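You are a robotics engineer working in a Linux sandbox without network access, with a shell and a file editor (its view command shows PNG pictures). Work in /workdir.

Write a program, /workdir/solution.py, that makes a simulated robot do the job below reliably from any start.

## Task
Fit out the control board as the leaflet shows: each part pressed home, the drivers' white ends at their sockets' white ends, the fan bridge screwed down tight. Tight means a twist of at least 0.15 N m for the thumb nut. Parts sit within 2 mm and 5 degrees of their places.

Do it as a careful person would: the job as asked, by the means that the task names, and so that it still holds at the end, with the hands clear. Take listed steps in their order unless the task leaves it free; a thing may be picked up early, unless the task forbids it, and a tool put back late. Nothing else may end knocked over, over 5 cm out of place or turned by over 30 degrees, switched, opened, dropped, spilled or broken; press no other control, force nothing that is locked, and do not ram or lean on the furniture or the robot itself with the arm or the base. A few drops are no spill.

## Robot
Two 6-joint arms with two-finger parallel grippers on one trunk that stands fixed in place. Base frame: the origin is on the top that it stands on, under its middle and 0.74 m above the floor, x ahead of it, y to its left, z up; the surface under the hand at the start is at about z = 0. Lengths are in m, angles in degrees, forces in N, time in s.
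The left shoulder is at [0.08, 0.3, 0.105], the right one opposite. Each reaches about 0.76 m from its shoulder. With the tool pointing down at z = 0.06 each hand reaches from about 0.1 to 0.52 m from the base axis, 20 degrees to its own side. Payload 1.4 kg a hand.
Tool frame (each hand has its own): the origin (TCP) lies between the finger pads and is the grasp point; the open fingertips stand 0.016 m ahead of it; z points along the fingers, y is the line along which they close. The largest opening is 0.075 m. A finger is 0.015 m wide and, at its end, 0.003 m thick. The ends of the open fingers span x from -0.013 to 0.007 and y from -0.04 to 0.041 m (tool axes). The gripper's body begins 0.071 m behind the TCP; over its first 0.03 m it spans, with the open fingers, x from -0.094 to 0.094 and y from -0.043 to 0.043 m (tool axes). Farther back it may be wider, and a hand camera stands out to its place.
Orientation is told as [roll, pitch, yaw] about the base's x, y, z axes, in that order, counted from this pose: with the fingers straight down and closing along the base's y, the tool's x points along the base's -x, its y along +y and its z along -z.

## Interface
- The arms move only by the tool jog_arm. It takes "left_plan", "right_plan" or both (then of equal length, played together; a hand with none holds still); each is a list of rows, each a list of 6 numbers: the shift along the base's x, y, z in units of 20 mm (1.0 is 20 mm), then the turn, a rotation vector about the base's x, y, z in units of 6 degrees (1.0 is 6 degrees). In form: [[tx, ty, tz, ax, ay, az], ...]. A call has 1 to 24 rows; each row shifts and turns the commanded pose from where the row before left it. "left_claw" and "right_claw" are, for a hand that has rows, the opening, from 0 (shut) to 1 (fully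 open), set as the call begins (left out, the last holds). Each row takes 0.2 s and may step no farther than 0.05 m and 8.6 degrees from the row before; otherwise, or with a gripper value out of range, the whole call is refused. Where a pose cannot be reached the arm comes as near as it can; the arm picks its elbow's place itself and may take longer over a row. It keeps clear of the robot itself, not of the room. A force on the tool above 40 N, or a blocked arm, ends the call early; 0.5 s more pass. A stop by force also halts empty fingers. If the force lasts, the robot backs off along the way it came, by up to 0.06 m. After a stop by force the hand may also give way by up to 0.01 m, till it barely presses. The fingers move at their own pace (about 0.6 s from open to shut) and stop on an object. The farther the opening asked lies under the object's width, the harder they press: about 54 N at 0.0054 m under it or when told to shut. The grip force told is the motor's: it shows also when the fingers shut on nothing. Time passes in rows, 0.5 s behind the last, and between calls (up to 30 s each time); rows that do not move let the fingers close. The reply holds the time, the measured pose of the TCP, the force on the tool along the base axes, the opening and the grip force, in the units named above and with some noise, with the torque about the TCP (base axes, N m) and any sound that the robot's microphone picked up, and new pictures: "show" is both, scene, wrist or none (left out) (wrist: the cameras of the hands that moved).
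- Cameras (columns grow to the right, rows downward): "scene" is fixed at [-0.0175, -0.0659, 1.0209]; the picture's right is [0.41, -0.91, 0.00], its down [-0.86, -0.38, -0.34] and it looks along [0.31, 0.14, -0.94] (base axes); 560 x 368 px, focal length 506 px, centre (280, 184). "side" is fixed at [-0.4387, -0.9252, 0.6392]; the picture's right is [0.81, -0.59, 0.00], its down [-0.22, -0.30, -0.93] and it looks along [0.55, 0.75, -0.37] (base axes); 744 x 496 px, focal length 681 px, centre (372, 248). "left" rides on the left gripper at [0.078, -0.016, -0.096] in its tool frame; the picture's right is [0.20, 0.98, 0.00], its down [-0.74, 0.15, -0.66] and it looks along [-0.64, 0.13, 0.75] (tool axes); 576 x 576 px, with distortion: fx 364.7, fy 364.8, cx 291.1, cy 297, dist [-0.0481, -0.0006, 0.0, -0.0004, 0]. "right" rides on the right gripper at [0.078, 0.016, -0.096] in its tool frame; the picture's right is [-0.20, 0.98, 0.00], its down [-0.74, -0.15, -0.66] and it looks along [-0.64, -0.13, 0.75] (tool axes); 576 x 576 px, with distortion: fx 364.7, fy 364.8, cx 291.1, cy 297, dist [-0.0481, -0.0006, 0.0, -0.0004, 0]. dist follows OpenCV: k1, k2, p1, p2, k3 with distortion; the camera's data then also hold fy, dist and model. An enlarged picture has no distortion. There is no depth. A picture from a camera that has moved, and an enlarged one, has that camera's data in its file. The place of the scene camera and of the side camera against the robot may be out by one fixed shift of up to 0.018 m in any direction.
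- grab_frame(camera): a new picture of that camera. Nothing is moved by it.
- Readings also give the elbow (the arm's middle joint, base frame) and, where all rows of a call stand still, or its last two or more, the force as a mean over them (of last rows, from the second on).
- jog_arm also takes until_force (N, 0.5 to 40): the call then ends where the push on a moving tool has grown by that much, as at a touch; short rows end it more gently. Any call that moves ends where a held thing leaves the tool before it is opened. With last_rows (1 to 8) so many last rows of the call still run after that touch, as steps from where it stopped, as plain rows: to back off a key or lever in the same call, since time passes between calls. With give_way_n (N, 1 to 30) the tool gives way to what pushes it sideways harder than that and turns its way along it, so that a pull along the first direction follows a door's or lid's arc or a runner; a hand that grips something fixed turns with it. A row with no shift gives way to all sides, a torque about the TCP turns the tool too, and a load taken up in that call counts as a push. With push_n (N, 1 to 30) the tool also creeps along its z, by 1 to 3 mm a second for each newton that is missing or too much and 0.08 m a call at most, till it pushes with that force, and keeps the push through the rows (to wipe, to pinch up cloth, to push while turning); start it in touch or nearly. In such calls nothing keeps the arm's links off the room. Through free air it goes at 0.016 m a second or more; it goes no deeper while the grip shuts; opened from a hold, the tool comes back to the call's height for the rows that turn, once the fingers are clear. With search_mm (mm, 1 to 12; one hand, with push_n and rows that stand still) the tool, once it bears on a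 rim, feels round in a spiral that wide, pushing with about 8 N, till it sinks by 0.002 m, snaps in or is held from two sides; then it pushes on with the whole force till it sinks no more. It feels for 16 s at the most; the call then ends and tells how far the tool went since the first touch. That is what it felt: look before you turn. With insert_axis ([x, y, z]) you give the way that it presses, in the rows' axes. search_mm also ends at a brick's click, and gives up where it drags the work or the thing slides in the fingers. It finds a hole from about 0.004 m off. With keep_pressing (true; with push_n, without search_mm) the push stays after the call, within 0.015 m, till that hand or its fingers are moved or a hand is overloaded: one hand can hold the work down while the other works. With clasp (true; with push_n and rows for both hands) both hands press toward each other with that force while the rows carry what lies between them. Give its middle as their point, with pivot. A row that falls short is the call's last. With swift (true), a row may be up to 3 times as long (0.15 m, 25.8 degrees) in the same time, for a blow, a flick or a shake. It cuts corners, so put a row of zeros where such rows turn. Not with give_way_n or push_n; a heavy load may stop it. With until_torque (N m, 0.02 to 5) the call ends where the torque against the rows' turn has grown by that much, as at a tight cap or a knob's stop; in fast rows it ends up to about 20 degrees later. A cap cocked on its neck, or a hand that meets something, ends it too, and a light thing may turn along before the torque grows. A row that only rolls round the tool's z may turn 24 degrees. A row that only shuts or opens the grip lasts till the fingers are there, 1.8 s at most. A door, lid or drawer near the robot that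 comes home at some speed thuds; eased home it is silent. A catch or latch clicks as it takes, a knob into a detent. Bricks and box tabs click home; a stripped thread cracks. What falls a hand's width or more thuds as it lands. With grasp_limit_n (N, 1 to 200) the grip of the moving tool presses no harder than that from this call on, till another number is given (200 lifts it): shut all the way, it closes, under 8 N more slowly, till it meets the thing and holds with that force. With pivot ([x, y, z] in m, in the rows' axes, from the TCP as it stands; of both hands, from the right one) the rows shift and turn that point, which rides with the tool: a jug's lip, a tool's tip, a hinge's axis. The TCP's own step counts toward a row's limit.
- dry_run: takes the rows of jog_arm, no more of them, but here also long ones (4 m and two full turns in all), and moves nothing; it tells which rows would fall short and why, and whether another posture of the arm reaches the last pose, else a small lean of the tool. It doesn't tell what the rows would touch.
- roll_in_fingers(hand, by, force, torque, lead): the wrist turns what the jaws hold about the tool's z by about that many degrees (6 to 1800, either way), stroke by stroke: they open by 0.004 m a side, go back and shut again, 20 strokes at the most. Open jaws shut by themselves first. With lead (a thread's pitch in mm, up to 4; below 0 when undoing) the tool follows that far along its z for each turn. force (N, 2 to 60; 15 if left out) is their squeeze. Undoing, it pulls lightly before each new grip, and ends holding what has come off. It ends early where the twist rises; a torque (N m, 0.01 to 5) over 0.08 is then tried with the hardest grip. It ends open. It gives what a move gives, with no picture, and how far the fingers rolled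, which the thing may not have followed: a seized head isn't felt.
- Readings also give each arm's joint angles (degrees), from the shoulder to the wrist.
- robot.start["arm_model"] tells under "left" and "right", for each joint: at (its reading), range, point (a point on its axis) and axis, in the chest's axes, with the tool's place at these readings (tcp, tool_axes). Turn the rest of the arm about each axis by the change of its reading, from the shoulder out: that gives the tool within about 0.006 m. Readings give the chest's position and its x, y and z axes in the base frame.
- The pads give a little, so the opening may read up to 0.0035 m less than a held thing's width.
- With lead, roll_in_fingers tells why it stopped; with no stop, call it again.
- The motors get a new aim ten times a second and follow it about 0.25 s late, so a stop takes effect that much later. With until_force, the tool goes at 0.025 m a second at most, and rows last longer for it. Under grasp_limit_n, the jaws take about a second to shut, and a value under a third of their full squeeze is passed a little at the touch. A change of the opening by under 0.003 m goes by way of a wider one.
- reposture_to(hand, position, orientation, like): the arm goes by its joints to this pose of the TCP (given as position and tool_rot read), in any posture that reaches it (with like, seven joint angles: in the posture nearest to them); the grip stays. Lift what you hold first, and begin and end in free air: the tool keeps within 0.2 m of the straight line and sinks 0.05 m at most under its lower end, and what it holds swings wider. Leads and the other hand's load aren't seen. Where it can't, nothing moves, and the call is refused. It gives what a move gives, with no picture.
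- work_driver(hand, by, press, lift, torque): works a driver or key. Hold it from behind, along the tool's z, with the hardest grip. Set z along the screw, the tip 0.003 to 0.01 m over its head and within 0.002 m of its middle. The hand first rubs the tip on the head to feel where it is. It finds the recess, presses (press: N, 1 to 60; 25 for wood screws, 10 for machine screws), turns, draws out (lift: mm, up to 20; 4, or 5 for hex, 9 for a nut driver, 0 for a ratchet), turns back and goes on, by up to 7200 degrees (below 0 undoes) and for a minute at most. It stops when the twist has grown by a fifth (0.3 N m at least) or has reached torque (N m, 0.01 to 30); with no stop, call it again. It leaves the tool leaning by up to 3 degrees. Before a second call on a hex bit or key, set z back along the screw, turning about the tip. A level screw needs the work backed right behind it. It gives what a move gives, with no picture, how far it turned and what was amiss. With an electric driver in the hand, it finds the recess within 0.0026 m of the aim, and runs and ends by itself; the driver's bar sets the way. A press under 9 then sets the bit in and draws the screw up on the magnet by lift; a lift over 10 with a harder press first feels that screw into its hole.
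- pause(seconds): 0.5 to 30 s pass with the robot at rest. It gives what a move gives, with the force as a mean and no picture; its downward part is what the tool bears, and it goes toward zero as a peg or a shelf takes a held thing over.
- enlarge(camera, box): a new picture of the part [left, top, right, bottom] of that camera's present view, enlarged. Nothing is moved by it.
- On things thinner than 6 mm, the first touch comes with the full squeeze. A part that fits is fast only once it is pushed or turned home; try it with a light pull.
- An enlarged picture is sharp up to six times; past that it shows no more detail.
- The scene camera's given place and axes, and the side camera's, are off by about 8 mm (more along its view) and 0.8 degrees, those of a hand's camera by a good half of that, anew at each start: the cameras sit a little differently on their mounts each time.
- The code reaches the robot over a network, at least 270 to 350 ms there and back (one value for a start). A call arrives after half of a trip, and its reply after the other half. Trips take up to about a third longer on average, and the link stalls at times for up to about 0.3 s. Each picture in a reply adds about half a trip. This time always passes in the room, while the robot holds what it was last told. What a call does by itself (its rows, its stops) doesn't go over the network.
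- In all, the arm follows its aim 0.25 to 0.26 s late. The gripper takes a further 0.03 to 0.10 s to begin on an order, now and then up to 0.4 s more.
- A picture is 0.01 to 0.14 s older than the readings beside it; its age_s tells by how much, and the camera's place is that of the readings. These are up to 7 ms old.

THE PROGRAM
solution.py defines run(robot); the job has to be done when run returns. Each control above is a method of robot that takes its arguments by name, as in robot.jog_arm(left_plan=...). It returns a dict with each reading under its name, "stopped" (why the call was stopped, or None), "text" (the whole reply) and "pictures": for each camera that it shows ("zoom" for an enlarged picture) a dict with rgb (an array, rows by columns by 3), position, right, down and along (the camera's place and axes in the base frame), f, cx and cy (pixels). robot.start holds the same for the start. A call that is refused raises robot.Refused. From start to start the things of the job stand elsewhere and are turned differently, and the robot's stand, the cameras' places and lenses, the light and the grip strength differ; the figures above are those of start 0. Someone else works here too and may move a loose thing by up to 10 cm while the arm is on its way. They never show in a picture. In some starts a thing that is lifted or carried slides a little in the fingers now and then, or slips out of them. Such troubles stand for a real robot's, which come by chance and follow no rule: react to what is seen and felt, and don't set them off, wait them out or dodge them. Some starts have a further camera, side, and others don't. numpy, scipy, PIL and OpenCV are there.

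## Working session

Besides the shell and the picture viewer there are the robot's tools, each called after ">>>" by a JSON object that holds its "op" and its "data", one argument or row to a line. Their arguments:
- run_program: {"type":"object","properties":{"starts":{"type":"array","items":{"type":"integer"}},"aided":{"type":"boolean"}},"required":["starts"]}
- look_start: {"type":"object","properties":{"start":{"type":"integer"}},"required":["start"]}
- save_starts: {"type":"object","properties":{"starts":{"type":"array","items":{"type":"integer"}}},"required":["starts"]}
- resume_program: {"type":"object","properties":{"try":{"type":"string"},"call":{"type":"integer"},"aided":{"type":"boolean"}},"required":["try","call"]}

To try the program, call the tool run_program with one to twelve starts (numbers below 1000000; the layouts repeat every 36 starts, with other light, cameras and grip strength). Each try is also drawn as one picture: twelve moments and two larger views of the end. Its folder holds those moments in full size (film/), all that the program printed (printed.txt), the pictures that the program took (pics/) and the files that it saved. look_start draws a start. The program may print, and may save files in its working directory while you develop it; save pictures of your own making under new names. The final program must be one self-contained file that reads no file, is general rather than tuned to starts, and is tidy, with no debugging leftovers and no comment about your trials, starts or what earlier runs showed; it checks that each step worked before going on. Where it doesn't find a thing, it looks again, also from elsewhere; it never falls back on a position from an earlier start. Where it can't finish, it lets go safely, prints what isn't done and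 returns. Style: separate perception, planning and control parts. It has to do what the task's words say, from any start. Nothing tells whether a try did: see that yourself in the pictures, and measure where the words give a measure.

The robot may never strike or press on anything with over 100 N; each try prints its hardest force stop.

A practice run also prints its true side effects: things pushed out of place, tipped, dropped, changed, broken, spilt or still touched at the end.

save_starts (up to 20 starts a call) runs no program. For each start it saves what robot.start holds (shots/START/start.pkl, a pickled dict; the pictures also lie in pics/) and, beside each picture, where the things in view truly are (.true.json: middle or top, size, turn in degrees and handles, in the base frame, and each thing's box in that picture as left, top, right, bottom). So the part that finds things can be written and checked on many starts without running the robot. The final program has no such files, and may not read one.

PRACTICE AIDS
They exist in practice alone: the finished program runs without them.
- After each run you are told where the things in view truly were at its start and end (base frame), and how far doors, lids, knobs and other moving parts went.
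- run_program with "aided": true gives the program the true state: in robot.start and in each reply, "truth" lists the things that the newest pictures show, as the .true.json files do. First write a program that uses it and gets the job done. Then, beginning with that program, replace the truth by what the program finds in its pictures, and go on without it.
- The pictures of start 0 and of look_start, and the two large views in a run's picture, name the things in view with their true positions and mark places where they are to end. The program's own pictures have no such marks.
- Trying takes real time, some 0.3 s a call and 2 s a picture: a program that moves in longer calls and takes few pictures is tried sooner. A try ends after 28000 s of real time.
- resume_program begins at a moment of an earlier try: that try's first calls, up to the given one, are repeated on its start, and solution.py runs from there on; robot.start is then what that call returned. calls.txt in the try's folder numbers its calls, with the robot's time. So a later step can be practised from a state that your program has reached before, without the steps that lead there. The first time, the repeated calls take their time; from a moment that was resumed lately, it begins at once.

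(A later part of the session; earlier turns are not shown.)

```bash
cd /workdir && ls src dev runs | head -150 && wc -l src/*.py
```

```text
dev:
__pycache__
ba.py
bias.py
bias2.py
bias3.py
bias4.py
bias5.py
build.sh
calls.py
cmds.py
drift.py
e1.py
e2.py
e3.py
e4.py
e5.py
e6.py
e7.py
env.py
fits.py
hooks.py
mk.sh
models0.py
mont.py
offline.py
old_70_job.py
p1.py
p2.py
p3.py
p4.py
p5.py
p6.py
p7.py
plotj.py
probe_lib.py
sub.py
t1.py
t10.py
t11.py
t12.py
t13.py
t14.py
t15.py
t16.py
t17.py
t2.py
t20.py
t21.py
t22.py
t23.py
t24.py
t25.py
t3.py
t30.py
t31.py
t4.py
t40.py
t41.py
t42.py
t43.py
t5.py
t6.py
t7.py
t8.py
t9.py
tile.py
truth.py
util.py

runs:
003_start0
004_start0
005_start0
005_start10
005_start3
005_start5
005_start7
006_start0
007_start1
007_start19
008_start1
009_start0
009_start1
009_start2
009_start3
010_start0
010_start4
011_start0
011_start3
011_start5
011_start7
012_start0
012_start1
012_start2
012_start7
013_start21
013_start27
013_start28
013_start3
014_start0
014_start1
014_start2
014_start4
015_start1
015_start2
015_start21
015_start3
016_start1
017_start1
018_start1
018_start18
018_start2
018_start24
019_start39
019_start4
019_start54
019_start68

src:
00_head.py
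10_geometry.py
15_kinematics.py
20_models.py
30_fit.py
40_calibration.py
45_parts.py
46_bench.py
50_space.py
55_grasps.py
60_control.py
70_eyes.py
74_hands.py
80_job.py
    20 src/00_head.py
   178 src/10_geometry.py
    74 src/15_kinematics.py
   184 src/20_models.py
   266 src/30_fit.py
   177 src/40_calibration.py
   109 src/45_parts.py
   228 src/46_bench.py
   198 src/50_space.py
   189 src/55_grasps.py
   271 src/60_control.py
   247 src/70_eyes.py
   275 src/74_hands.py
   142 src/80_job.py
  2558 total
```

```bash
cd /workdir && cat src/74_hands.py
```

```text
# ======================================================================================
# Handling: taking parts, setting them down and putting them home
# ======================================================================================

PUSHES = (10, 16, 22, 27, 31)
FINGERTIPS = np.array([-0.8, 0, 16])
NUT_TWIST = 0.28  # N m as read, mean of two readings; friction in the wrist takes a little of it


def clear_height(tool, part):
    """How far a tool at a part has to rise for its fingertips to be well over it."""
    return part.corners[:, 2].max() - apply(tool, [(-6, 0, 16), (6, 0, 16)])[:, 2].min() + 16


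class Hands:
    """The steps of the work; each one checks its outcome and raises a Setback if that is amiss."""

    def __init__(self, eyes):
        self.eyes, self.trunk, self.bench = eyes, eyes.trunk, eyes.bench

    def costs(self, arm, tools, opening, without=(), lift=0.0):
        return arm.reach.costs(tools, arm.reach.hand(opening), self.trunk.boxes(arm, without), lift)

    # Taking and setting down

    def reach_round(self, part, move):
        """Brings the open fingers round a part."""
        arm, opening, part.pose = self.trunk.arms[move.arm], move.width + move.spare, move.source
        goal = part.pose @ move.grasp
        way_up = unit(EZ - goal[:3, 1] * goal[2, 1])
        height = clear_height(goal, part)
        self.trunk.travel(arm, arm.joints_for(shifted(goal, way_up * height)), opening)
        if not self.eyes.refit(arm, part):
            raise Setback(f"the {part.kind.name} is no longer where it was")
        seen = part.pose
        self.bench.ground(part)
        arm.trim = part.pose @ inv(seen) @ arm.trim
        planned, goal = goal, part.pose @ move.grasp
        if np.any(np.array(pose_gap(goal, planned)) > 4) and np.isinf(self.costs(arm, shifted(goal, 2 * EZ)[None], opening, [part])):
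            raise Setback(f"the {part.kind.name} has shifted")
        fine = min(move.spare / 12, 0.8)
        over = shifted(goal, way_up * (height - 11))
        arm.glide(over)
        arm.settle(over, (2.5 * fine, 2.5 * fine, 3, 1.5, 1.5, 2), rounds=2)
        ready = arm.raised(goal, 3.0)
        arm.glide(ready, 0.15)
        arm.settle(ready, (fine, fine, 1.8, 1.2, 1.2, 1.5), rounds=3)
        tips_low = apply(goal, [(-6.3, 0, 15.5), (6.2, 0, 15)])[:, 2].min() < part.corners[:, 2].min() + 1.8
        arm.lower(goal[2, 3] - 1.2 * tips_low)
        return arm

    def pick(self, part, move):
        arm = self.reach_round(part, move)
        for _ in range(2):
            with suppress(Setback):
                arm.grip(0.0)
                break
        if not move.width - 4.5 < arm.gap < move.width + 2:
            arm.grip(move.width + move.spare)
            raise Setback(f"the {part.kind.name} was not gripped")
        arm.load, arm.held, arm.gripped = part, inv(arm.tool) @ part.pose, arm.gap
        for _ in range(3):
            slide = way_out(part.kind, arm.carried, self.bench.board)
            if slide.any():
                arm.glide(shifted(arm.tool, slide), 0.12)
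        self.lift(arm)
        if not self.eyes.measure_load(arm):
            raise Setback(f"the {part.kind.name} can't be made out in the fingers")
        return arm

    def lift(self, arm):
        """Raises the hand; a load that turns out to be caught is let go of where it is."""
        arm.rise(EZ * 32)
        if arm.load and arm.lag > 14:
            name = arm.load.kind.name
            arm.relax()
            self.let_go(arm, RELEASE_OPENING)
            raise Setback(f"the {name} is caught")

    def let_go(self, arm, spare):
        """Opens the fingers and draws them up and away."""
        part, part.pose = arm.load, arm.carried
        part.covariance = np.linalg.inv(belief(2, 3))
        arm.load = None
        arm.grip(arm.gap + 1 + spare)
        arm.rise(EZ * clear_height(arm.tool, part))

    def set_down(self, arm, target=None):
        """Sets the load down at the target, or else wherever it can rest."""
        part = arm.load
        spots = free_spots(self.trunk.boxes(arm), self.bench.terrain, arm.tool[:3, 3], part.kind.shape.reach)
        targets = [resting_pose(part.kind, spot, up, heading) for up in part.kind.rests for spot in spots for heading in range(0, 360, 20)]
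        targets = np.array([part.pose] + targets + ([] if target is None else [target]))
        costs = self.costs(arm, pose(2.5 * EZ) @ targets @ inv(arm.held), arm.gap + RELEASE_OPENING)
        costs[0] = min(costs[0] + 12, 99)
        if target is not None:
            costs[:-1] += 10 + 10 * np.linalg.norm(targets[:-1, 2, :3] - target[2, :3], axis=1)
        target = targets[costs.argmin()]
        self.trunk.travel(arm, arm.joints_for(shifted(target @ inv(arm.held), EZ * 26)))
        self.eyes.measure_load(arm)
        goal = target @ inv(arm.held)
        ready = arm.raised(goal, 5.0)
        arm.glide(ready, 0.2)
        arm.settle(ready, (3, 3, 2.5, 0.8, 0.8, 3), rounds=3)
        arm.lower(goal[2, 3] - 1.5)
        self.let_go(arm, 8)
        self.bench.ground(part)

    # Putting home

    def line_up(self, arm, seat):
        """Brings the load's pins, or its holes, just over their place."""
        kind = arm.load.kind
        entry = shifted(seat, EZ * kind.pins)
        shift, tilt, turn = kind.leeway
        for attempt in range(7):
            self.eyes.register(arm, entry[:3, 3], kind.shape.reach + 22)
            goal = arm.raised(entry @ inv(arm.held), 3.5)
            tip = apply(arm.held, EZ * kind.shape.lo[:, 2].min())
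            tolerance = np.array([shift, shift, 1.5, tilt, tilt, turn]) * (1.4 + 0.3 * max(attempt - 2, 0))
            if arm.settle(goal, tolerance, tip, rounds=0):
                return
            if pose_gap(arm.tool, goal)[0] > 4:
                arm.glide(shifted(goal, EZ * 1.5), 0.15)
            arm.settle(goal, tolerance / 1.4, tip)
        raise Setback(f"the {kind.name} could not be lined up")

    def insert(self, arm, seat):
        """Puts the load into its place as far as the hand can follow; tells whether it snapped home."""
        part, kind = arm.load, arm.load.kind
        seats, heights = like_poses(kind, seat), np.arange(0, kind.pins - 1.4, 0.75)
        costs = np.array([self.costs(arm, pose(EZ * (height + 1)) @ seats @ inv(arm.held), arm.gap + 2) + height for height in heights])
        entries = pose(EZ * kind.pins) @ seats @ inv(arm.held)
        costs += arm.reach.joint_costs(entries) + arm.reach.sway(entries) + np.nan_to_num(np.abs(arm.model.rough_joints(entries)[:, 5])) / 60
        if np.isinf(costs.min()):
            raise Setback(f"the {kind.name} sits badly in the fingers")
        seat = seats[costs.min(0).argmin()]
        floor = heights[np.isfinite(costs[:, costs.min(0).argmin()])][0]
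        self.trunk.travel(arm, arm.joints_for(shifted(seat @ inv(arm.held), EZ * (kind.pins + 16))))
        for _ in range(4):
            self.line_up(arm, seat)
            snapped = (self.slip_on if kind in (BRIDGE, NUT) else self.push_in)(arm, seat, floor)
            if snapped is not None:
                arm.relax()
                return snapped
            arm.rise(EZ * 9, 0.15)
        raise Setback(f"the {kind.name} would not go in")

    def push_in(self, arm, seat, floor):
        """Pushes the load in, no lower than the floor; None if it missed, else whether it snapped home."""
        kind = arm.load.kind
        arm.lower(arm.tool[2, 3] - (arm.carried[2, 3] - seat[2, 3]) + max(kind.pins - 3, floor))
        for force in PUSHES if angle_between(arm.tool[:3, 2], -EZ) < 30 else PUSHES[:2]:
            if floor and arm.carried[2, 3] - seat[2, 3] < floor + 0.3:
                break
            if arm.push(force, arm.carried[:3, 3]):
                return True
            if force == PUSHES[0] and arm.carried[2, 3] - seat[2, 3] > kind.pins - 2.5:
                self.eyes.register(arm, seat[:3, 3], kind.shape.reach + 22)
                if arm.carried[2, 3] - seat[2, 3] > kind.pins - 0.9:
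                    return None
        return False

    def slip_on(self, arm, seat, floor):
        """Lowers the load over its studs; None if it missed."""
        kind = arm.load.kind
        arm.lower(arm.tool[2, 3] - (arm.carried[2, 3] - seat[2, 3]) + kind.pins - 4.5)
        self.eyes.register(arm, seat[:3, 3], kind.shape.reach + 22)
        ends = apply(arm.carried, [(x, 0, 0) for x in (POST_X if kind is BRIDGE else [0])])
        if ends[:, 2].max() - seat[2, 3] > kind.pins - 0.9:
            return None
        if kind is BRIDGE:
            arm.glide(seat @ inv(arm.held), 0.1)
            arm.push(4, arm.carried[:3, 3])
        return False

    def hover(self, part, seat):
        """Brings the fingertips, a little apart, over a part that stands in its place; gives the arm and the tool's pose on the part."""
        shape = part.kind.shape
        top, opening = apply(seat, EZ * shape.hi[:, 2].max()), 2 * shape.hi[:, 0].max() - 8.5
        turns = np.array(list(itertools.product((-90, 90), range(-16, 17, 4))))
        tools = np.array([pose(top, seat[:3, :3] @ rot(EZ * heading) @ rot(EY * lean) @ DOWN) @ pose(-FINGERTIPS) for heading, lean in turns])
        costs = np.array([self.costs(arm, tools, opening, [part], part.kind.pins + 4) + np.abs(turns[:, 1]) / 2 + self.trunk.is_parked(arm)
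                          for arm in self.trunk.arms])
        side, k = np.unravel_index(costs.argmin(), costs.shape)
        if np.isinf(costs[side, k]):
            raise Setback(f"the {part.kind.name} can't be reached from above")
        arm = self.trunk.arms[side]
        self.trunk.travel(arm, arm.joints_for(shifted(tools[k], EZ * (part.kind.pins + 22))), opening)
        return arm, tools[k]

    def press(self, arm, part, tool):
        """Presses a part home with the fingertips."""
        goal = shifted(tool, apply(part.pose, EZ * part.kind.shape.hi[:, 2].max()) - apply(tool, FINGERTIPS))
        ready = arm.raised(goal, 4.0)
        arm.glide(ready, 0.2)
        arm.settle(ready, (0.8, 0.8, 2, 1.5, 1.5, 4), FINGERTIPS, rounds=3)
        arm.lower(goal[2, 3] - 1.5)
        snapped = any(arm.push(force, apply(arm.tool, FINGERTIPS)) for force in PUSHES)
        arm.relax()
        arm.rise(EZ * 26)
        return snapped

    def screw_down(self, nut, seat):
        """Turns a nut that stands on its stud, stroke by stroke, till it is down and tight."""
        plans = [plan_stroke(arm.reach, seat, self.trunk.boxes(arm, [nut])) for arm in self.trunk.arms]
        arm, (_, run) = max(zip(self.trunk.arms, plans), key=lambda option: option[1][0] - 30 * self.trunk.is_parked(option[0]))
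        if len(run) * STROKE_STEP < 60:
            raise Setback("there is no room to turn the thumb nut")
        opening, tight, heights = NUT.holds[0][1] + SPARE_OPENING, False, []
        patience = int(2 * 360 / (len(run) * STROKE_STEP)) + 3
        self.trunk.travel(arm, arm.joints_for(shifted(run[0], EZ * 36)), opening)
        while len(heights) <= patience or min(heights[-patience:]) < min(heights[:-patience]) - 0.2:
            offset = self.eyes.check_seat(arm, nut, seat)
            if offset is None or np.hypot(*offset[:2]) > 3:
                raise Setback("the thumb nut is not on its stud")
            if tight and offset[2] < 1.8:
                return arm.rise(EZ * 30)
            heights.append(offset[2])
            tools = pose((*offset[:2], max(offset[2], 0))) @ run
            if arm.tool[2, 3] > tools[0, 2, 3] + 4:
                arm.glide(tools[0], 0.2)
            arm.settle(tools[0], (0.6, 0.6, 1.5, 1.5, 1.5, 5), EZ * 7, rounds=3)
            tight = self.stroke(arm, tools, opening, 5 if offset[2] < 2.8 else len(run))
        raise Setback("the thumb nut did not get tight")

    def stroke(self, arm, tools, opening, at_a_time):
        """Grips a nut, turns it through these tool poses or till it is tight, lets go and turns back; tells if it is tight."""
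        way, twists = np.array([arm.joints_for(tool) for tool in tools]), [0.0, 0.0]
        try:
            arm.grip(0.0)
            turning = way + (arm.q - way[0]) * (1, 1, 1, 1, 1, 0)
            for first in range(1, len(way), at_a_time):
                arm.follow([arm.q, *turning[first:first + at_a_time]], force=6)
                twists.append(arm.torque[2])
                if np.mean(twists[-2:]) > NUT_TWIST:
                    break
        finally:
            arm.grip(opening)
        arm.follow([arm.q, *way[:first + at_a_time - 1][::-1]])
        return np.mean(twists[-2:]) > NUT_TWIST

    # After a setback

    def back_off(self, arm):
        if arm.load and abs(arm.gap - arm.gripped) > 3.5:
            self.eyes.lose(arm.load, arm.carried[:3, 3])
            arm.load = None
        for _ in range(2):
            with suppress(Setback):
                arm.relax()
                if arm.tool[2, 3] < 85:
                    self.lift(arm)
                break

    def recover(self):
        """Gets both hands empty and into free air."""
        for arm in self.trunk.arms:
            if not self.trunk.is_parked(arm) or arm.load:
                arm.reach.shunned.append(arm.q)
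                self.back_off(arm)
            for _ in range(4):
                if arm.load:
                    try:
                        self.set_down(arm)
                    except Setback:
                        self.back_off(arm)
            if arm.load:
                with suppress(Setback):
                    lowest = apply(arm.carried, arm.load.kind.shape.corners)[:, 2].min()
                    arm.glide(shifted(arm.tool, EZ * (self.bench.level_under(arm.tool[:3, 3]) - lowest)), 0.15)
                with suppress(Setback):
                    self.let_go(arm, RELEASE_OPENING)
```

```bash
cd /workdir && cat src/60_control.py
```

```text
# ======================================================================================
# Control: the arms
# ======================================================================================

class Setback(Exception):
    """A step did not go as planned and has to be tried afresh."""


def tool_pose(position, angles):
    """The pose of a tool that is given in the robot's terms."""
    return pose(np.array(position) * 1000, Rotation.from_euler("xyz", angles, degrees=True).as_matrix() @ DOWN)


class Arm:
    """One arm: its readings, its command, and moves that allow for the friction in its joints."""
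    ROW = np.array([20.0, 20.0, 20.0, 6.0, 6.0, 6.0])
    GRAIN = np.array([0.1, 0.1, 0.1, 0.01, 0.01, 0.01])  # the robot rounds each row to this
    PLAY = np.array([0.15, 0.05, 0.05, 0.05, 0.05, 0.05])
    FRICTION = np.array([0.42, 0.74, 0.62, 0.42, 0.5, 0.42])
    STEP_ERROR = np.array([0.15, 0.2, 0.18, 0.1, 0.1, 0.1])
    STIFFNESS = np.array([80.0, 80.0, 80.0, 40.0, 10.0, 10.0])  # N m per radian

    def __init__(self, robot, side, terrain):
        self.robot, self.side = robot, side
        start = robot.start
        self.lens = start["pictures"][side]
        self.kinematics = Kinematics(start["arm_model"][side], np.array(start["chest position"]))
        self.model = ArmModel(self.kinematics, inv(self.told_tool(start)) @ camera_pose(self.lens))
        self.reach = Reach(self.model, terrain)
        self.q, self.play, self.trim = self.kinematics.joints(self.told_tool(start)), np.zeros(6), np.eye(4)
        self.aim, self.command, self.in_step = self.q, self.told_tool(start), False
        self.lead = {-1: -self.FRICTION, 1: self.FRICTION.copy()}
        self.load, self.held, self.gripped = None, np.eye(4), 0.0  # the part in the fingers, its pose there, their gap
        self.take(start)

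    # Readings

    def told_tool(self, reply):
        return tool_pose(reply[self.side + "_position"], reply[self.side + "_tool_rot"])

    def note(self, told_tool):
        q = self.kinematics.joints(told_tool)
        self.play, self.q = np.clip(self.play + (q - self.q) / self.PLAY, -1, 1), q

    def take(self, reply):
        self.note(self.told_tool(reply))
        self.gap, self.torque = reply[self.side + "_finger_gap"] * 1000, reply[self.side + "_torque"]
        return reply

    @property
    def tool(self):
        return self.trim @ self.model.tool(self.q, self.play)

    @property
    def carried(self):
        return self.tool @ self.held

    @property
    def lag(self):
        """How far the tool is held back from its command."""
        return pose_gap(self.command, self.kinematics.forward(self.q))[0]

    def joints_for(self, tool):
        """Joints for a tool pose, leaned as little as it takes to reach it."""
        axis = unit(np.cross(EZ, tool[:3, 3] - self.kinematics.base))
        for lean in sorted(np.arange(-20, 20.5, 1.0), key=abs):
            q = self.model.joints(inv(self.trim) @ pose(tool[:3, 3], rot(axis * lean) @ tool[:3, :3]), self.play)
            margins = np.minimum(q - self.kinematics.range[:, 0], self.kinematics.range[:, 1] - q)
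            if np.all(margins > (-3, 0.8, 6, 0.8, -3, -3)):
                return q
        raise Setback(f"the {self.side} arm can't reach there")

    def view(self, point=None, radius=0.0):
        """A picture of the whole field of the hand's camera, or enlarged round a point."""
        box = np.array([0, 0, 576, 576])
        if point is not None:
            local = apply(inv(self.tool @ self.model.mount), point)
            half = np.clip(self.lens["f"] * radius / local[2], 48, 288)
            slopes = local[:2] / local[2]
            middle = self.lens["f"] * slopes * (1 - 0.048 * slopes @ slopes) + (self.lens["cx"], self.lens["cy"])
            box = np.tile(np.round(np.clip(middle, half, 576 - half) - half), 2) + np.repeat([0, np.floor(2 * half)], 2)
        picture = self.robot.enlarge(camera=self.side, box=[int(v) for v in np.clip(box, 0, 576)])["pictures"]["zoom"]
        self.note(camera_pose(picture) @ inv(self.model.told_mount))
        return View(picture, self.tool @ self.model.mount)

    def blockers(self):
        """What of the hand stands in its camera's way."""
        return [(gripper_shape(round(self.gap)), self.tool)] + ([(self.load.kind.shape, self.carried)] if self.load else [])

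    # Commands

    def call(self, control, **arguments):
        try:
            return self.take(getattr(self.robot, control)(**arguments))
        except self.robot.Refused as refusal:
            raise Setback(f"the {self.side} arm refused: {refusal}") from None

    def jog(self, path, opening=None):
        """Commands the joints along a path, a row or more for each point of it."""
        path = [self.aim, *np.clip(path, self.kinematics.range[:, 0] + 0.3, self.kinematics.range[:, 1] - 0.3)]
        path = np.concatenate([resample(np.array(pair), self.kinematics, 1.12)[1:] for pair in zip(path[:-1], path[1:])])
        claw = {} if opening is None else {self.side + "_claw": float(np.clip(opening / FULL_OPENING, 0, 1))}
        for first in range(0, len(path), 24):
            command, rows = self.command, []
            for aim in path[first:first + 24]:
                step = np.round(difference(self.kinematics.forward(aim), command) / self.GRAIN) * self.GRAIN
                command = nudged(command, step)
                rows.append((step / self.ROW).tolist())
            reply = self.call("jog_arm", **{self.side + "_plan": rows}, **claw)
            self.aim, self.command = aim, command
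            if reply["stopped"] or "out of reach" in reply["text"]:
                self.aim, self.command, self.in_step = self.q, self.told_tool(reply), False
                raise Setback(f"the {self.side} arm stopped early: {reply['stopped'] or 'out of reach'}")
        return reply

    def restart(self):
        """Goes by the joints to where it stands; after that the command is exactly known again."""
        q = np.clip(self.q, self.kinematics.range[:, 0] + 2, self.kinematics.range[:, 1] - 2)
        tool = self.kinematics.forward(q)
        position = (tool[:3, 3] / 1000).round(4).tolist()
        angles = Rotation.from_matrix(tool[:3, :3] @ DOWN).as_euler("xyz", degrees=True).round(1).tolist()
        self.in_step = True
        self.call("reposture_to", hand=self.side, position=position, orientation=angles, like=np.insert(q, 2, 0.0).tolist())
        self.aim, self.command = q, tool_pose(position, angles)

    def slack(self):
        """The command's lead on the joints at which they have no urge either way."""
        return (self.lead[1] + self.lead[-1]) / 2

    def bearing(self, force, point):
        """The command's lead on the joints with which a point of the tool bears down with so many newtons."""
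        lever = np.degrees(self.kinematics.jacobian(self.q, point)[2]) / 1000
        return -np.degrees(force * lever / self.STIFFNESS)

    def follow(self, way, pace=1.0, opening=None, dwell=2, force=0.0):
        """Moves along joint waypoints, leading each joint by its friction and bearing down with a force."""
        path = resample(np.array(way), self.kinematics, pace, ease=np.abs(way[-1] - way[0]).max() > 3)
        path += self.bearing(force, self.tool[:3, 3])
        ways, leads = np.zeros(6), []
        for move in np.diff(path, axis=0):
            ways = np.where(np.abs(move) > 0.02, np.sign(move), ways)
            leads.append(np.select([ways > 0, ways < 0], [self.lead[1], self.lead[-1]], self.slack()))
        commands = path[1:] + leads
        self.jog([*commands, *[commands[-1]] * dwell, path[-1] + self.slack()], opening)

    def glide(self, tool, pace=0.3):
        """Moves the tool along a straight line."""
        start = self.tool
        step = difference(tool, start)
        count = int(np.linalg.norm(step[:3]) / 10) + 1
        self.follow([self.q] + [self.joints_for(nudged(start, step * (k + 1) / count)) for k in range(count)], pace)

    def rise(self, shift, pace=0.3):
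        """Shifts the tool as nearly as the arm can."""
        self.follow([self.q] + [self.reach.lifted(self.q, shift * share) for share in (0.25, 0.5, 0.75, 1)], pace, dwell=1)

    def nudge(self, step):
        """Turns the joints by small amounts, and learns from how far they went."""
        before = self.q
        self.follow([before, before + step])
        for joint in np.flatnonzero(np.abs(step) > 0.02):
            way = int(np.sign(step[joint]))
            lead = self.lead[way][joint] + np.clip(0.4 * (before[joint] + step[joint] - self.q[joint]), -0.1, 0.1)
            self.lead[way][joint] = way * np.clip(way * lead, 0.35 * self.FRICTION[joint], 1.7 * self.FRICTION[joint])

    def settle(self, tool, tolerance, point=(0, 0, 0), rounds=5):
        """Brings a point of the tool to its goal with as few and as light joints as will do; tells if it is there."""
        tolerance = np.asarray(tolerance, float)
        for remaining in range(rounds, -1, -1):
            now = self.tool @ pose(point)
            error = difference(tool @ pose(point), now) / tolerance
            if np.abs(error).max() <= 1 or not remaining:
                return np.abs(error).max() <= 1
            J = self.kinematics.jacobian(self.q + self.model.errors[:6], now[:3, 3]) / tolerance[:, None]
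            options = []
            for used in itertools.product((0.0, 1.0), repeat=6):
                A = J * used
                step = np.linalg.solve(A.T @ A + 0.01 * np.eye(6), A.T @ error)
                options.append((np.sum((error - A @ step) ** 2) + np.sum((A * self.STEP_ERROR) ** 2) + 1e6 * (not any(used)), step))
            self.nudge(min(options, key=lambda option: option[0])[1])

    def raised(self, tool, height):
        """The pose from which the shoulder alone brings the tool down by this height to the one given."""
        q = self.joints_for(tool)
        q[1] += height / self.kinematics.jacobian(q, tool[:3, 3])[2, 1]
        return self.trim @ self.model.tool(q, self.play)

    def lower(self, level):
        """Lowers the tool to a level, or till it rests lightly on something, by the shoulder alone."""
        rate = self.kinematics.jacobian(self.q, self.tool[:3, 3])[2, 1]
        command, way = self.q + self.slack(), -np.sign(rate)
        command[1] = self.q[1] + way * 0.7 * self.FRICTION[1]
        for attempt in range(4):
            above, before = self.tool[2, 3] - level, self.q[1]
            if above < 0.5:
                break
            command[1] -= 0.9 * min(above, 2.5 if attempt else np.inf) / rate
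            self.jog([*np.linspace(self.aim, command, int(above / 2.5) + 2)[1:], command])
            if way * (command[1] - self.q[1]) > self.FRICTION[1] + 0.6 and abs(self.q[1] - before) < 0.15 + (not attempt) * 9:
                break

    def push(self, force, point):
        """Bears down on a point with so many newtons; tells whether a part was heard to snap home."""
        command = self.q + self.slack() + self.bearing(force, point)
        return "snap" in self.jog([(self.aim + command) / 2, command, command, command])["text"]

    def relax(self):
        """Lets go of any push."""
        self.jog(np.linspace(self.aim, self.q + self.slack(), 4)[1:])

    def grip(self, opening):
        self.jog([self.q + self.slack()] * 3, opening)


class Trunk:
    """Both arms; it takes them through free air."""

    def __init__(self, robot, bench):
        self.bench = bench
        self.arms = [Arm(robot, side, bench.terrain) for side in ("left", "right")]
        self.body = [box_between(pose(), (-55, -55, 0), (55, 55, 95)), box_between(pose((0, 0, 60), rot(EY * -19)), (-25, -25, 0), (20, 25, 600)),
                     box_between(pose(), (-150, -260, 0), (0, 260, 150))]
        for arm in self.arms:
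            foot = pose((*arm.kinematics.base[:2], 0))
            self.body += [box_between(foot, (-45, -45, 0), (55, 45, 140)), box_between(foot, (-40, -103, 0), (40, 103, 6))]

    def other(self, arm):
        return self.arms[arm is self.arms[0]]

    def nearest(self, point):
        """The arms, first the one that suits a point best."""
        return sorted(self.arms, key=lambda arm: 70 * self.is_parked(arm) - 2 * arm.reach.side * point[1])

    def parking(self, arm):
        return arm.kinematics.joints(pose((270, 420 * arm.reach.side, 170), rot(EZ * 25 * arm.reach.side) @ DOWN))

    def is_parked(self, arm):
        return np.abs(arm.q - self.parking(arm)).max() < 5

    def boxes(self, arm, without=(), parked=True):
        """Everything besides the terrain that this arm has to keep clear of."""
        other = self.other(arm)
        return self.bench.boxes([*without, arm.load]) + self.body + other.reach.bulk(self.parking(other) if parked else other.q)

    def park(self, arm):
        if not self.is_parked(arm):
            self.move(arm, self.parking(arm))

    def travel(self, arm, goal, opening=None):
        """Takes an arm to these joints, after the other has got out of the way."""
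        self.park(self.other(arm))
        self.move(arm, goal, opening)

    def move(self, arm, goal, opening=None):
        hand = arm.reach.hand(max(arm.gap, opening or 0), load=arm.load and (arm.load.kind.shape, arm.held))
        try:
            if not arm.in_step:
                arm.restart()
            way = arm.reach.route(arm.q, goal, hand, self.boxes(arm, parked=False))
            if way is None:
                raise Setback(f"no clear way for the {arm.side} arm")
            arm.trim = np.eye(4)
            arm.follow(way, 0.8 if arm.load else 1.0, opening, dwell=1)
            if arm.lag > 25:
                arm.relax()
                raise Setback(f"the {arm.side} arm was held back")
        except Setback:
            arm.reach.shunned.append(goal)
            raise
```

```bash
cd /workdir && cat src/55_grasps.py src/80_job.py
```

```text
# ======================================================================================
# Planning: grasps, and setting a part down to grasp it anew
# ======================================================================================

SPARE_OPENING, RELEASE_OPENING = 11.0, 5.0
SET_DOWN_COST = 8.0
STROKE_STEP = 6


@dataclass
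class Grasps:
    """Tool poses in a part's frame; those of one `family` differ by a shift only."""
    poses: np.ndarray
    widths: np.ndarray
    costs: np.ndarray
    family: np.ndarray


@lru_cache(maxsize=None)
def grasps_of(kind):
    rows, flips = [], (0,) if 180 in kind.turns else (0, 180)
    for family, ((heading, width, length, bottom, top), flip, lean) in enumerate(itertools.product(kind.holds, flips, kind.leans)):
        places = np.array(list(itertools.product(np.arange(-12, 7, 2.0), np.arange(0, 19, min(1.5, (top - bottom) / 6)))))
        closing = rot(EZ * (heading + flip)) @ EX
        approach = rot(closing * lean) @ -EZ
        R = np.column_stack([np.cross(closing, approach), closing, approach])
        grid = np.array(list(itertools.product(np.linspace(-0.47, 0.47, 15) * length, np.linspace(-0.47, 0.47, 15) * (top - bottom))))
        face = (np.outer(grid[:, 0], np.cross(EZ, closing)) + np.outer(grid[:, 1], EZ)) @ R
        x, z = face[:, 0] + places[:, :1], face[:, 2] + places[:, 1:]
        back, front = (np.interp(-z, -FINGER[:, 0], FINGER[:, k]) for k in (1, 2))
        on_pad = (z < 15.5) & (z > -6) & (x > back + 0.5) & (x < front - 0.5)
        share = on_pad.mean(1) + 1e-6
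        askew = np.abs(on_pad @ grid[:, 0]) / (share * len(grid))
        costs = (45 / (share * length * (top - bottom))) ** 2 + (askew / 4) ** 2 + 2.0 * (1 - share) ** 2
        costs += (min(abs(lean), 60) / 60) ** 2 + ((places[:, 1] - 9) / 14) ** 2
        for k in np.flatnonzero(costs < costs.min() + 2.8):
            origin = EZ * (top + bottom) / 2 - R @ (places[k, 0], 0, places[k, 1])
            rows.append((pose(origin, R), width, costs[k], family))
    return Grasps(*(np.array(column) for column in zip(*rows)))


def grasp_costs(reach, grasps, where, boxes, spare, lift, among=True):
    """The cost of each grasp (or of those among them) on a part that has this pose and is to be lifted so high."""
    costs = np.full(len(grasps.poses), np.inf)
    wanted = among & np.isfinite(floor_costs(grasps, where))
    for width in np.unique(grasps.widths[wanted]):
        rows = np.flatnonzero(wanted & (grasps.widths == width))
        costs[rows] = reach.costs(where @ grasps.poses[rows], reach.hand(width + spare, width), boxes, lift)
    return costs


def floor_costs(grasps, where):
    """The part of each grasp's cost that comes from the table alone, roughly."""
    x, y, z, margin = np.array([(-6.3, 5, 15.5, 0), (6.2, 5, 15, 0), (-94, 28, -52, 3), (-94, 45, -90, 4),
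                                (86, 27, -89, 3), (104, 27, -110, 4)]).T
    up = (where @ grasps.poses)[:, 2, :, None]
    gaps = (up[:, 0] * x - np.abs(up[:, 1]) * (y + grasps.widths[:, None] / 2) + up[:, 2] * z + up[:, 3] - margin).min(1)
    return np.where(gaps > 0.2, 2 * np.maximum(1 - gaps / 6, 0) ** 2, np.inf)


def way_out(kind, where, board):
    """The level shift that frees a part which is caught under the printed board; zero if it isn't caught."""
    corners, lo, hi = apply(inv(board) @ where, kind.shape.corners), BOARD.lo[0, :2], BOARD.hi[0, :2]
    if not np.any((corners[:, 2] < -3) & np.all((corners[:, :2] > lo - 1) & (corners[:, :2] < hi + 1), axis=1)):
        return np.zeros(3)
    lengths = np.r_[hi - corners[:, :2].min(0), corners[:, :2].max(0) - lo]
    return board[:3, :3] @ (EX, EY, -EX, -EY)[lengths.argmin()] * (lengths.min() + 6)


def resting_pose(kind, spot, up, heading):
    R = rot(EZ * heading) @ rot_between(up, EZ)
    middle = R @ kind.shape.centre
    return pose((spot[0] - middle[0], spot[1] - middle[1], -(kind.shape.corners @ R[2]).min()), R)


@dataclass
class Move:
    """One arm takes a part from the source and leaves it at the target; `cost` counts later moves too."""
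    cost: float
    arm: int
    grasp: np.ndarray
    width: float
    spare: float
    source: np.ndarray
    target: np.ndarray
    final: bool


class MovePlanner:
    """Finds the next move of a part toward its place; `boxes` holds the obstacles for each arm."""

    def __init__(self, reaches, kind, boxes, board, spots, spare):
        self.reaches, self.kind, self.boxes, self.board = reaches, kind, boxes, board
        self.grasps, self.spots, self.spare = grasps_of(kind), spots, spare

    def best_turns(self, where, cost_of):
        """For each arm and grasp, the least cost over the part's like poses, and the pose that has it."""
        poses = like_poses(self.kind, where)
        costs = np.array([[cost_of(reach, boxes, each) for reach, boxes in zip(self.reaches, self.boxes)] for each in poses])
        return costs.min(0), poses[costs.argmin(0)]

    def taking(self, where):
        slide = way_out(self.kind, where, self.board)

        def cost_of(reach, boxes, source):
            costs = grasp_costs(reach, self.grasps, source, boxes, self.spare, 12)
            for share in (0.33, 0.67, 1) if slide.any() else ():
                costs += np.minimum(grasp_costs(reach, self.grasps, shifted(source, share * slide), boxes, 0, 12, costs < np.inf), 30) / 3
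            rows = np.flatnonzero(costs < np.inf)
            costs[rows] += 5 * reach.blind(pose(30 * EZ) @ source @ self.grasps.poses[rows], apply(source, self.kind.shape.centre), boxes)
            return costs
        return self.best_turns(where, cost_of)

    def seating(self, seat):
        def cost_of(reach, boxes, goal):
            home = grasp_costs(reach, self.grasps, goal, boxes, RELEASE_OPENING, self.kind.pins + 4)
            partly = grasp_costs(reach, self.grasps, shifted(goal, EZ * (self.kind.pins - 4)), boxes, RELEASE_OPENING, 8, np.isinf(home))
            return np.minimum(home, partly + 4) + np.minimum(reach.sway(goal @ self.grasps.poses), 5)
        return self.best_turns(seat, cost_of)

    def cheapest(self, table, sources, target, final):
        arm, grasp = np.unravel_index(table.argmin(), table.shape)
        return Move(float(table[arm, grasp]) + SET_DOWN_COST * (not final), arm, self.grasps.poses[grasp], self.grasps.widths[grasp],
                    self.spare, sources[arm, grasp], target[arm, grasp] if final else target, final)

    def through(self, values, sources, rests):
        """The cheapest way to each resting pose, given what each arm's grasps have cost so far."""
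        moves = []
        for up in rests:
            poses = np.array([resting_pose(self.kind, spot, up, heading) for spot in self.spots for heading in range(0, 360, 20)])
            costs = np.full((len(poses),) + values.shape, np.inf, np.float32)
            for arm, (reach, boxes) in enumerate(zip(self.reaches, self.boxes)):
                total = values[arm] + self.grasps.costs + floor_costs(self.grasps, poses[0])
                order = np.argsort(total)[:np.isfinite(total).sum()]
                chosen = order[np.unique(self.grasps.family[order], return_index=True)[1]]
                for width in np.unique(self.grasps.widths[chosen]):
                    rows = chosen[self.grasps.widths[chosen] == width]
                    tools = (poses[:, None] @ self.grasps.poses[rows]).reshape(-1, 4, 4)
                    found = reach.costs(tools, reach.hand(width + SPARE_OPENING)[::-3], boxes, 25, comfort=16, table=False)
                    costs[:, arm, rows] = found.reshape(len(poses), -1) + total[rows]
            moves += [self.cheapest(table, sources, where, False) for where, table in zip(poses, costs)]
        return moves

    def aside(self, where, slant=0.0):
        """The best move that sets the part down elsewhere, or None; set down on a slant, it tips the rest of the way."""
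        rests = [unit(up + slant * where[2, :3]) for up in self.kind.rests] + [-EZ] * int(where[2, 2] < -0.9)
        moves = self.through(*self.taking(where), rests) if self.spots else []
        return min((move for move in moves if move.cost < np.inf), key=lambda move: move.cost - 12 * move.target[2, 2], default=None)

    def toward(self, where, seat):
        """The first move of the cheapest plan of up to three moves, or None."""
        taking, sources = self.taking(where)
        seating, goals = self.seating(seat)
        best = self.cheapest(taking + self.grasps.costs + seating, sources, goals, True)
        if best.cost > 1.5 * SET_DOWN_COST and self.spots:
            firsts, lasts = self.through(taking, sources, self.kind.rests), self.through(seating, goals, self.kind.rests)
            onward = [last.cost - SET_DOWN_COST for last in lasts]
            best = min([best] + [replace(first, cost=first.cost + rest) for first, rest in zip(firsts, onward)], key=lambda move: move.cost)
            for first in sorted(firsts, key=lambda move: move.cost)[:30:3]:
                if best.cost > max(first.cost + 1.5 * SET_DOWN_COST, 3.5 * SET_DOWN_COST):
                    seconds = self.through(*self.taking(first.target), self.kind.rests[:1])
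                    rest = min(second.cost + rest for second, rest in zip(seconds, onward))
                    best = min(best, replace(first, cost=first.cost + rest), key=lambda move: move.cost)
        return best if best.cost < np.inf else None


def plan_stroke(reach, seat, boxes):
    """The longest clockwise run of tool poses round a nut that stands on its stud, and its worth."""
    runs = []
    for lean in range(-18, 19, 6):
        grasp = pose(EZ * 16, rot(EY * lean) @ DOWN) @ pose(EZ * -7)
        ring = np.array([seat @ pose(rotation=rot(-EZ * turn)) @ grasp for turn in range(0, 720, STROKE_STEP)])
        blocked = reach.costs(ring, reach.hand(NUT.holds[0][1] + SPARE_OPENING), boxes, NUT.pins) > 1.2
        runs += [(len(run) * STROKE_STEP - 4 * abs(lean), run[1:]) for run in np.split(ring, np.flatnonzero(blocked))]
    return max(runs, key=lambda run: run[0])


def free_spots(boxes, terrain, near, radius, count=4):
    """Places on the table with most room round them, some way apart, where a part of this radius can lie."""
    grid = np.array(list(itertools.product(range(130, 460, 15), range(-330, 331, 15), [2.0])))
    room = np.minimum(box_gaps(grid[:, None], np.zeros(1), boxes, radius + 90).min(1), terrain.gaps(grid))
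    worth = np.where(room > radius + 16, room - 0.1 * np.linalg.norm(grid - near, axis=1), -np.inf)
    spots = []
    while len(spots) < count and worth.max() > -np.inf:
        spots.append(grid[worth.argmax()])
        worth[np.linalg.norm(grid - spots[-1], axis=1) < 85] = -np.inf
    return spots


# ======================================================================================
# The job
# ======================================================================================

def stands_in(part, seat):
    """Whether a part has entered its place."""
    offset = offset_from(part.kind, part.pose, seat)
    return np.hypot(*offset[:2]) < 3.5 and offset[2] < part.kind.pins + 0.5 and np.linalg.norm(offset[3:]) < 27


def is_seated(offset):
    return offset is not None and np.hypot(*offset[:2]) < 1.9 and abs(offset[2]) < 1.4 and np.linalg.norm(offset[3:5]) < 4


class Job:
    def __init__(self, robot):
        self.bench = Bench()
        self.trunk = Trunk(robot, self.bench)
        self.eyes = Eyes(self.trunk)
        self.hands = Hands(self.eyes)
        self.undone = [name for step in STEPS for name, _, _ in step]

    def carry_out(self):
        """Does the leaflet's steps in their order, up to one that can't be done."""
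        self.eyes.calibrate()
        self.eyes.survey()
        for step in STEPS:
            for name, kind, place in 2 * step:
                if name in self.undone and self.fit(name, kind, self.bench.board @ pose(place)):
                    self.undone.remove(name)
            if any(name in self.undone for name, _, _ in step):
                return

    def fit(self, name, kind, seat):
        """Brings a part of this kind home, move by move; tells whether that worked."""
        part = None
        for arm in self.trunk.arms:
            arm.reach.shunned.clear()
        for _ in range(12):
            try:
                while self.bench.last_seen:
                    lost, near = self.bench.last_seen.popitem()
                    self.eyes.survey(near, [lost])
                if not self.bench.loose(kind):
                    self.eyes.survey(seat[:3, 3], [kind])
                if not self.bench.loose(kind):
                    print(f"{name}: no {kind.name} was found")
                    return False
                if part not in self.bench.loose(kind):
                    part = min(self.bench.loose(kind), key=lambda each: not stands_in(each, seat) and (
                        300 * each.setbacks + np.linalg.norm(each.middle - seat[:3, 3])))
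                if self.advance(part, seat):
                    part.home = True
                    return True
            except Setback as setback:
                print(f"{name}: {setback}; trying again")
                self.hands.recover()
                if part is not None:
                    part.setbacks, part = part.setbacks + 1, None
        return False

    def advance(self, part, seat):
        """Makes the next move of a part; tells whether it is home now."""
        self.eyes.inspect(part)
        if stands_in(part, seat) and part.kind is not BRIDGE and (part.kind is NUT or part.setbacks % 3 < 2):
            return self.finish(part, seat)
        others = [other for other in self.bench.loose() if other is not part]
        target = bounding_boxes(part.kind.shape, seat)
        hindering = [other for other in others if box_gaps(other.corners[None], np.zeros(len(other.corners)), target, 9).min() < 4]
        move = None if hindering else self.plan(part, lambda planner: planner.toward(part.pose, seat))
        if move is None and not hindering and part.pose[2, 2] < 0.9:
            move = self.plan(part, lambda planner: planner.aside(part.pose, 0.45))
        if move is None:
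            self.make_room(hindering or others, part, seat)
            return False
        arm = self.hands.pick(part, move)
        if not move.final:
            self.hands.set_down(arm, move.target)
            return False
        snapped = self.hands.insert(arm, seat)
        self.hands.let_go(arm, RELEASE_OPENING)
        offset = self.eyes.check_seat(arm, part, seat)
        if is_seated(offset) and (snapped or part.kind is BRIDGE):
            return True
        if offset is None or part.kind is BRIDGE or not stands_in(part, seat):
            raise Setback(f"the {part.kind.name} does not sit in its place")
        return self.finish(part, seat)

    def plan(self, part, wanted):
        """The move that a planner gives for a part, with the fingers opened less if there is no other way."""
        boxes = [self.trunk.boxes(arm, [part]) for arm in self.trunk.arms]
        spots = free_spots(boxes[0], self.bench.terrain, part.middle, part.kind.shape.reach)
        for spare in (SPARE_OPENING, RELEASE_OPENING):
            move = wanted(MovePlanner([arm.reach for arm in self.trunk.arms], part.kind, boxes, self.bench.board, spots, spare))
            if move is not None:
                return move
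        return None

    def make_room(self, others, part, seat):
        """Sets aside the loose part that lies nearest to a part or to its place."""
        def distance(other):
            return min(np.linalg.norm(other.middle - point) for point in (part.middle, seat[:3, 3])) - other.kind.shape.reach

        for other in sorted(others, key=distance):
            if distance(other) < 45 + part.kind.shape.reach:
                self.eyes.inspect(other)
                move = self.plan(other, lambda planner: planner.aside(other.pose))
                if move is not None:
                    return self.hands.set_down(self.hands.pick(other, move), move.target)
        raise Setback(f"there is no way to take the {part.kind.name}")

    def finish(self, part, seat):
        """Gets a part home that already stands in its place."""
        if part.kind is NUT:
            self.hands.screw_down(part, seat)
            return True
        arm, tool = self.hands.hover(part, seat)
        offset = self.eyes.check_seat(arm, part, seat)
        for _ in range(2):
            if offset is None or not stands_in(part, seat):
                break
            self.hands.press(arm, part, tool)
            offset = self.eyes.check_seat(arm, part, seat)
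            if is_seated(offset):
                return True
        raise Setback(f"the {part.kind.name} did not go home")


def run(robot):
    job = Job(robot)
    try:
        job.carry_out()
    except Setback as setback:
        print(f"Stopped: {setback}")
    finally:
        job.hands.recover()
        for arm in job.trunk.arms:
            with suppress(Setback):
                job.trunk.park(arm)
        print("Not done: " + ", ".join(job.undone) if job.undone else "The board is fitted out.")
```

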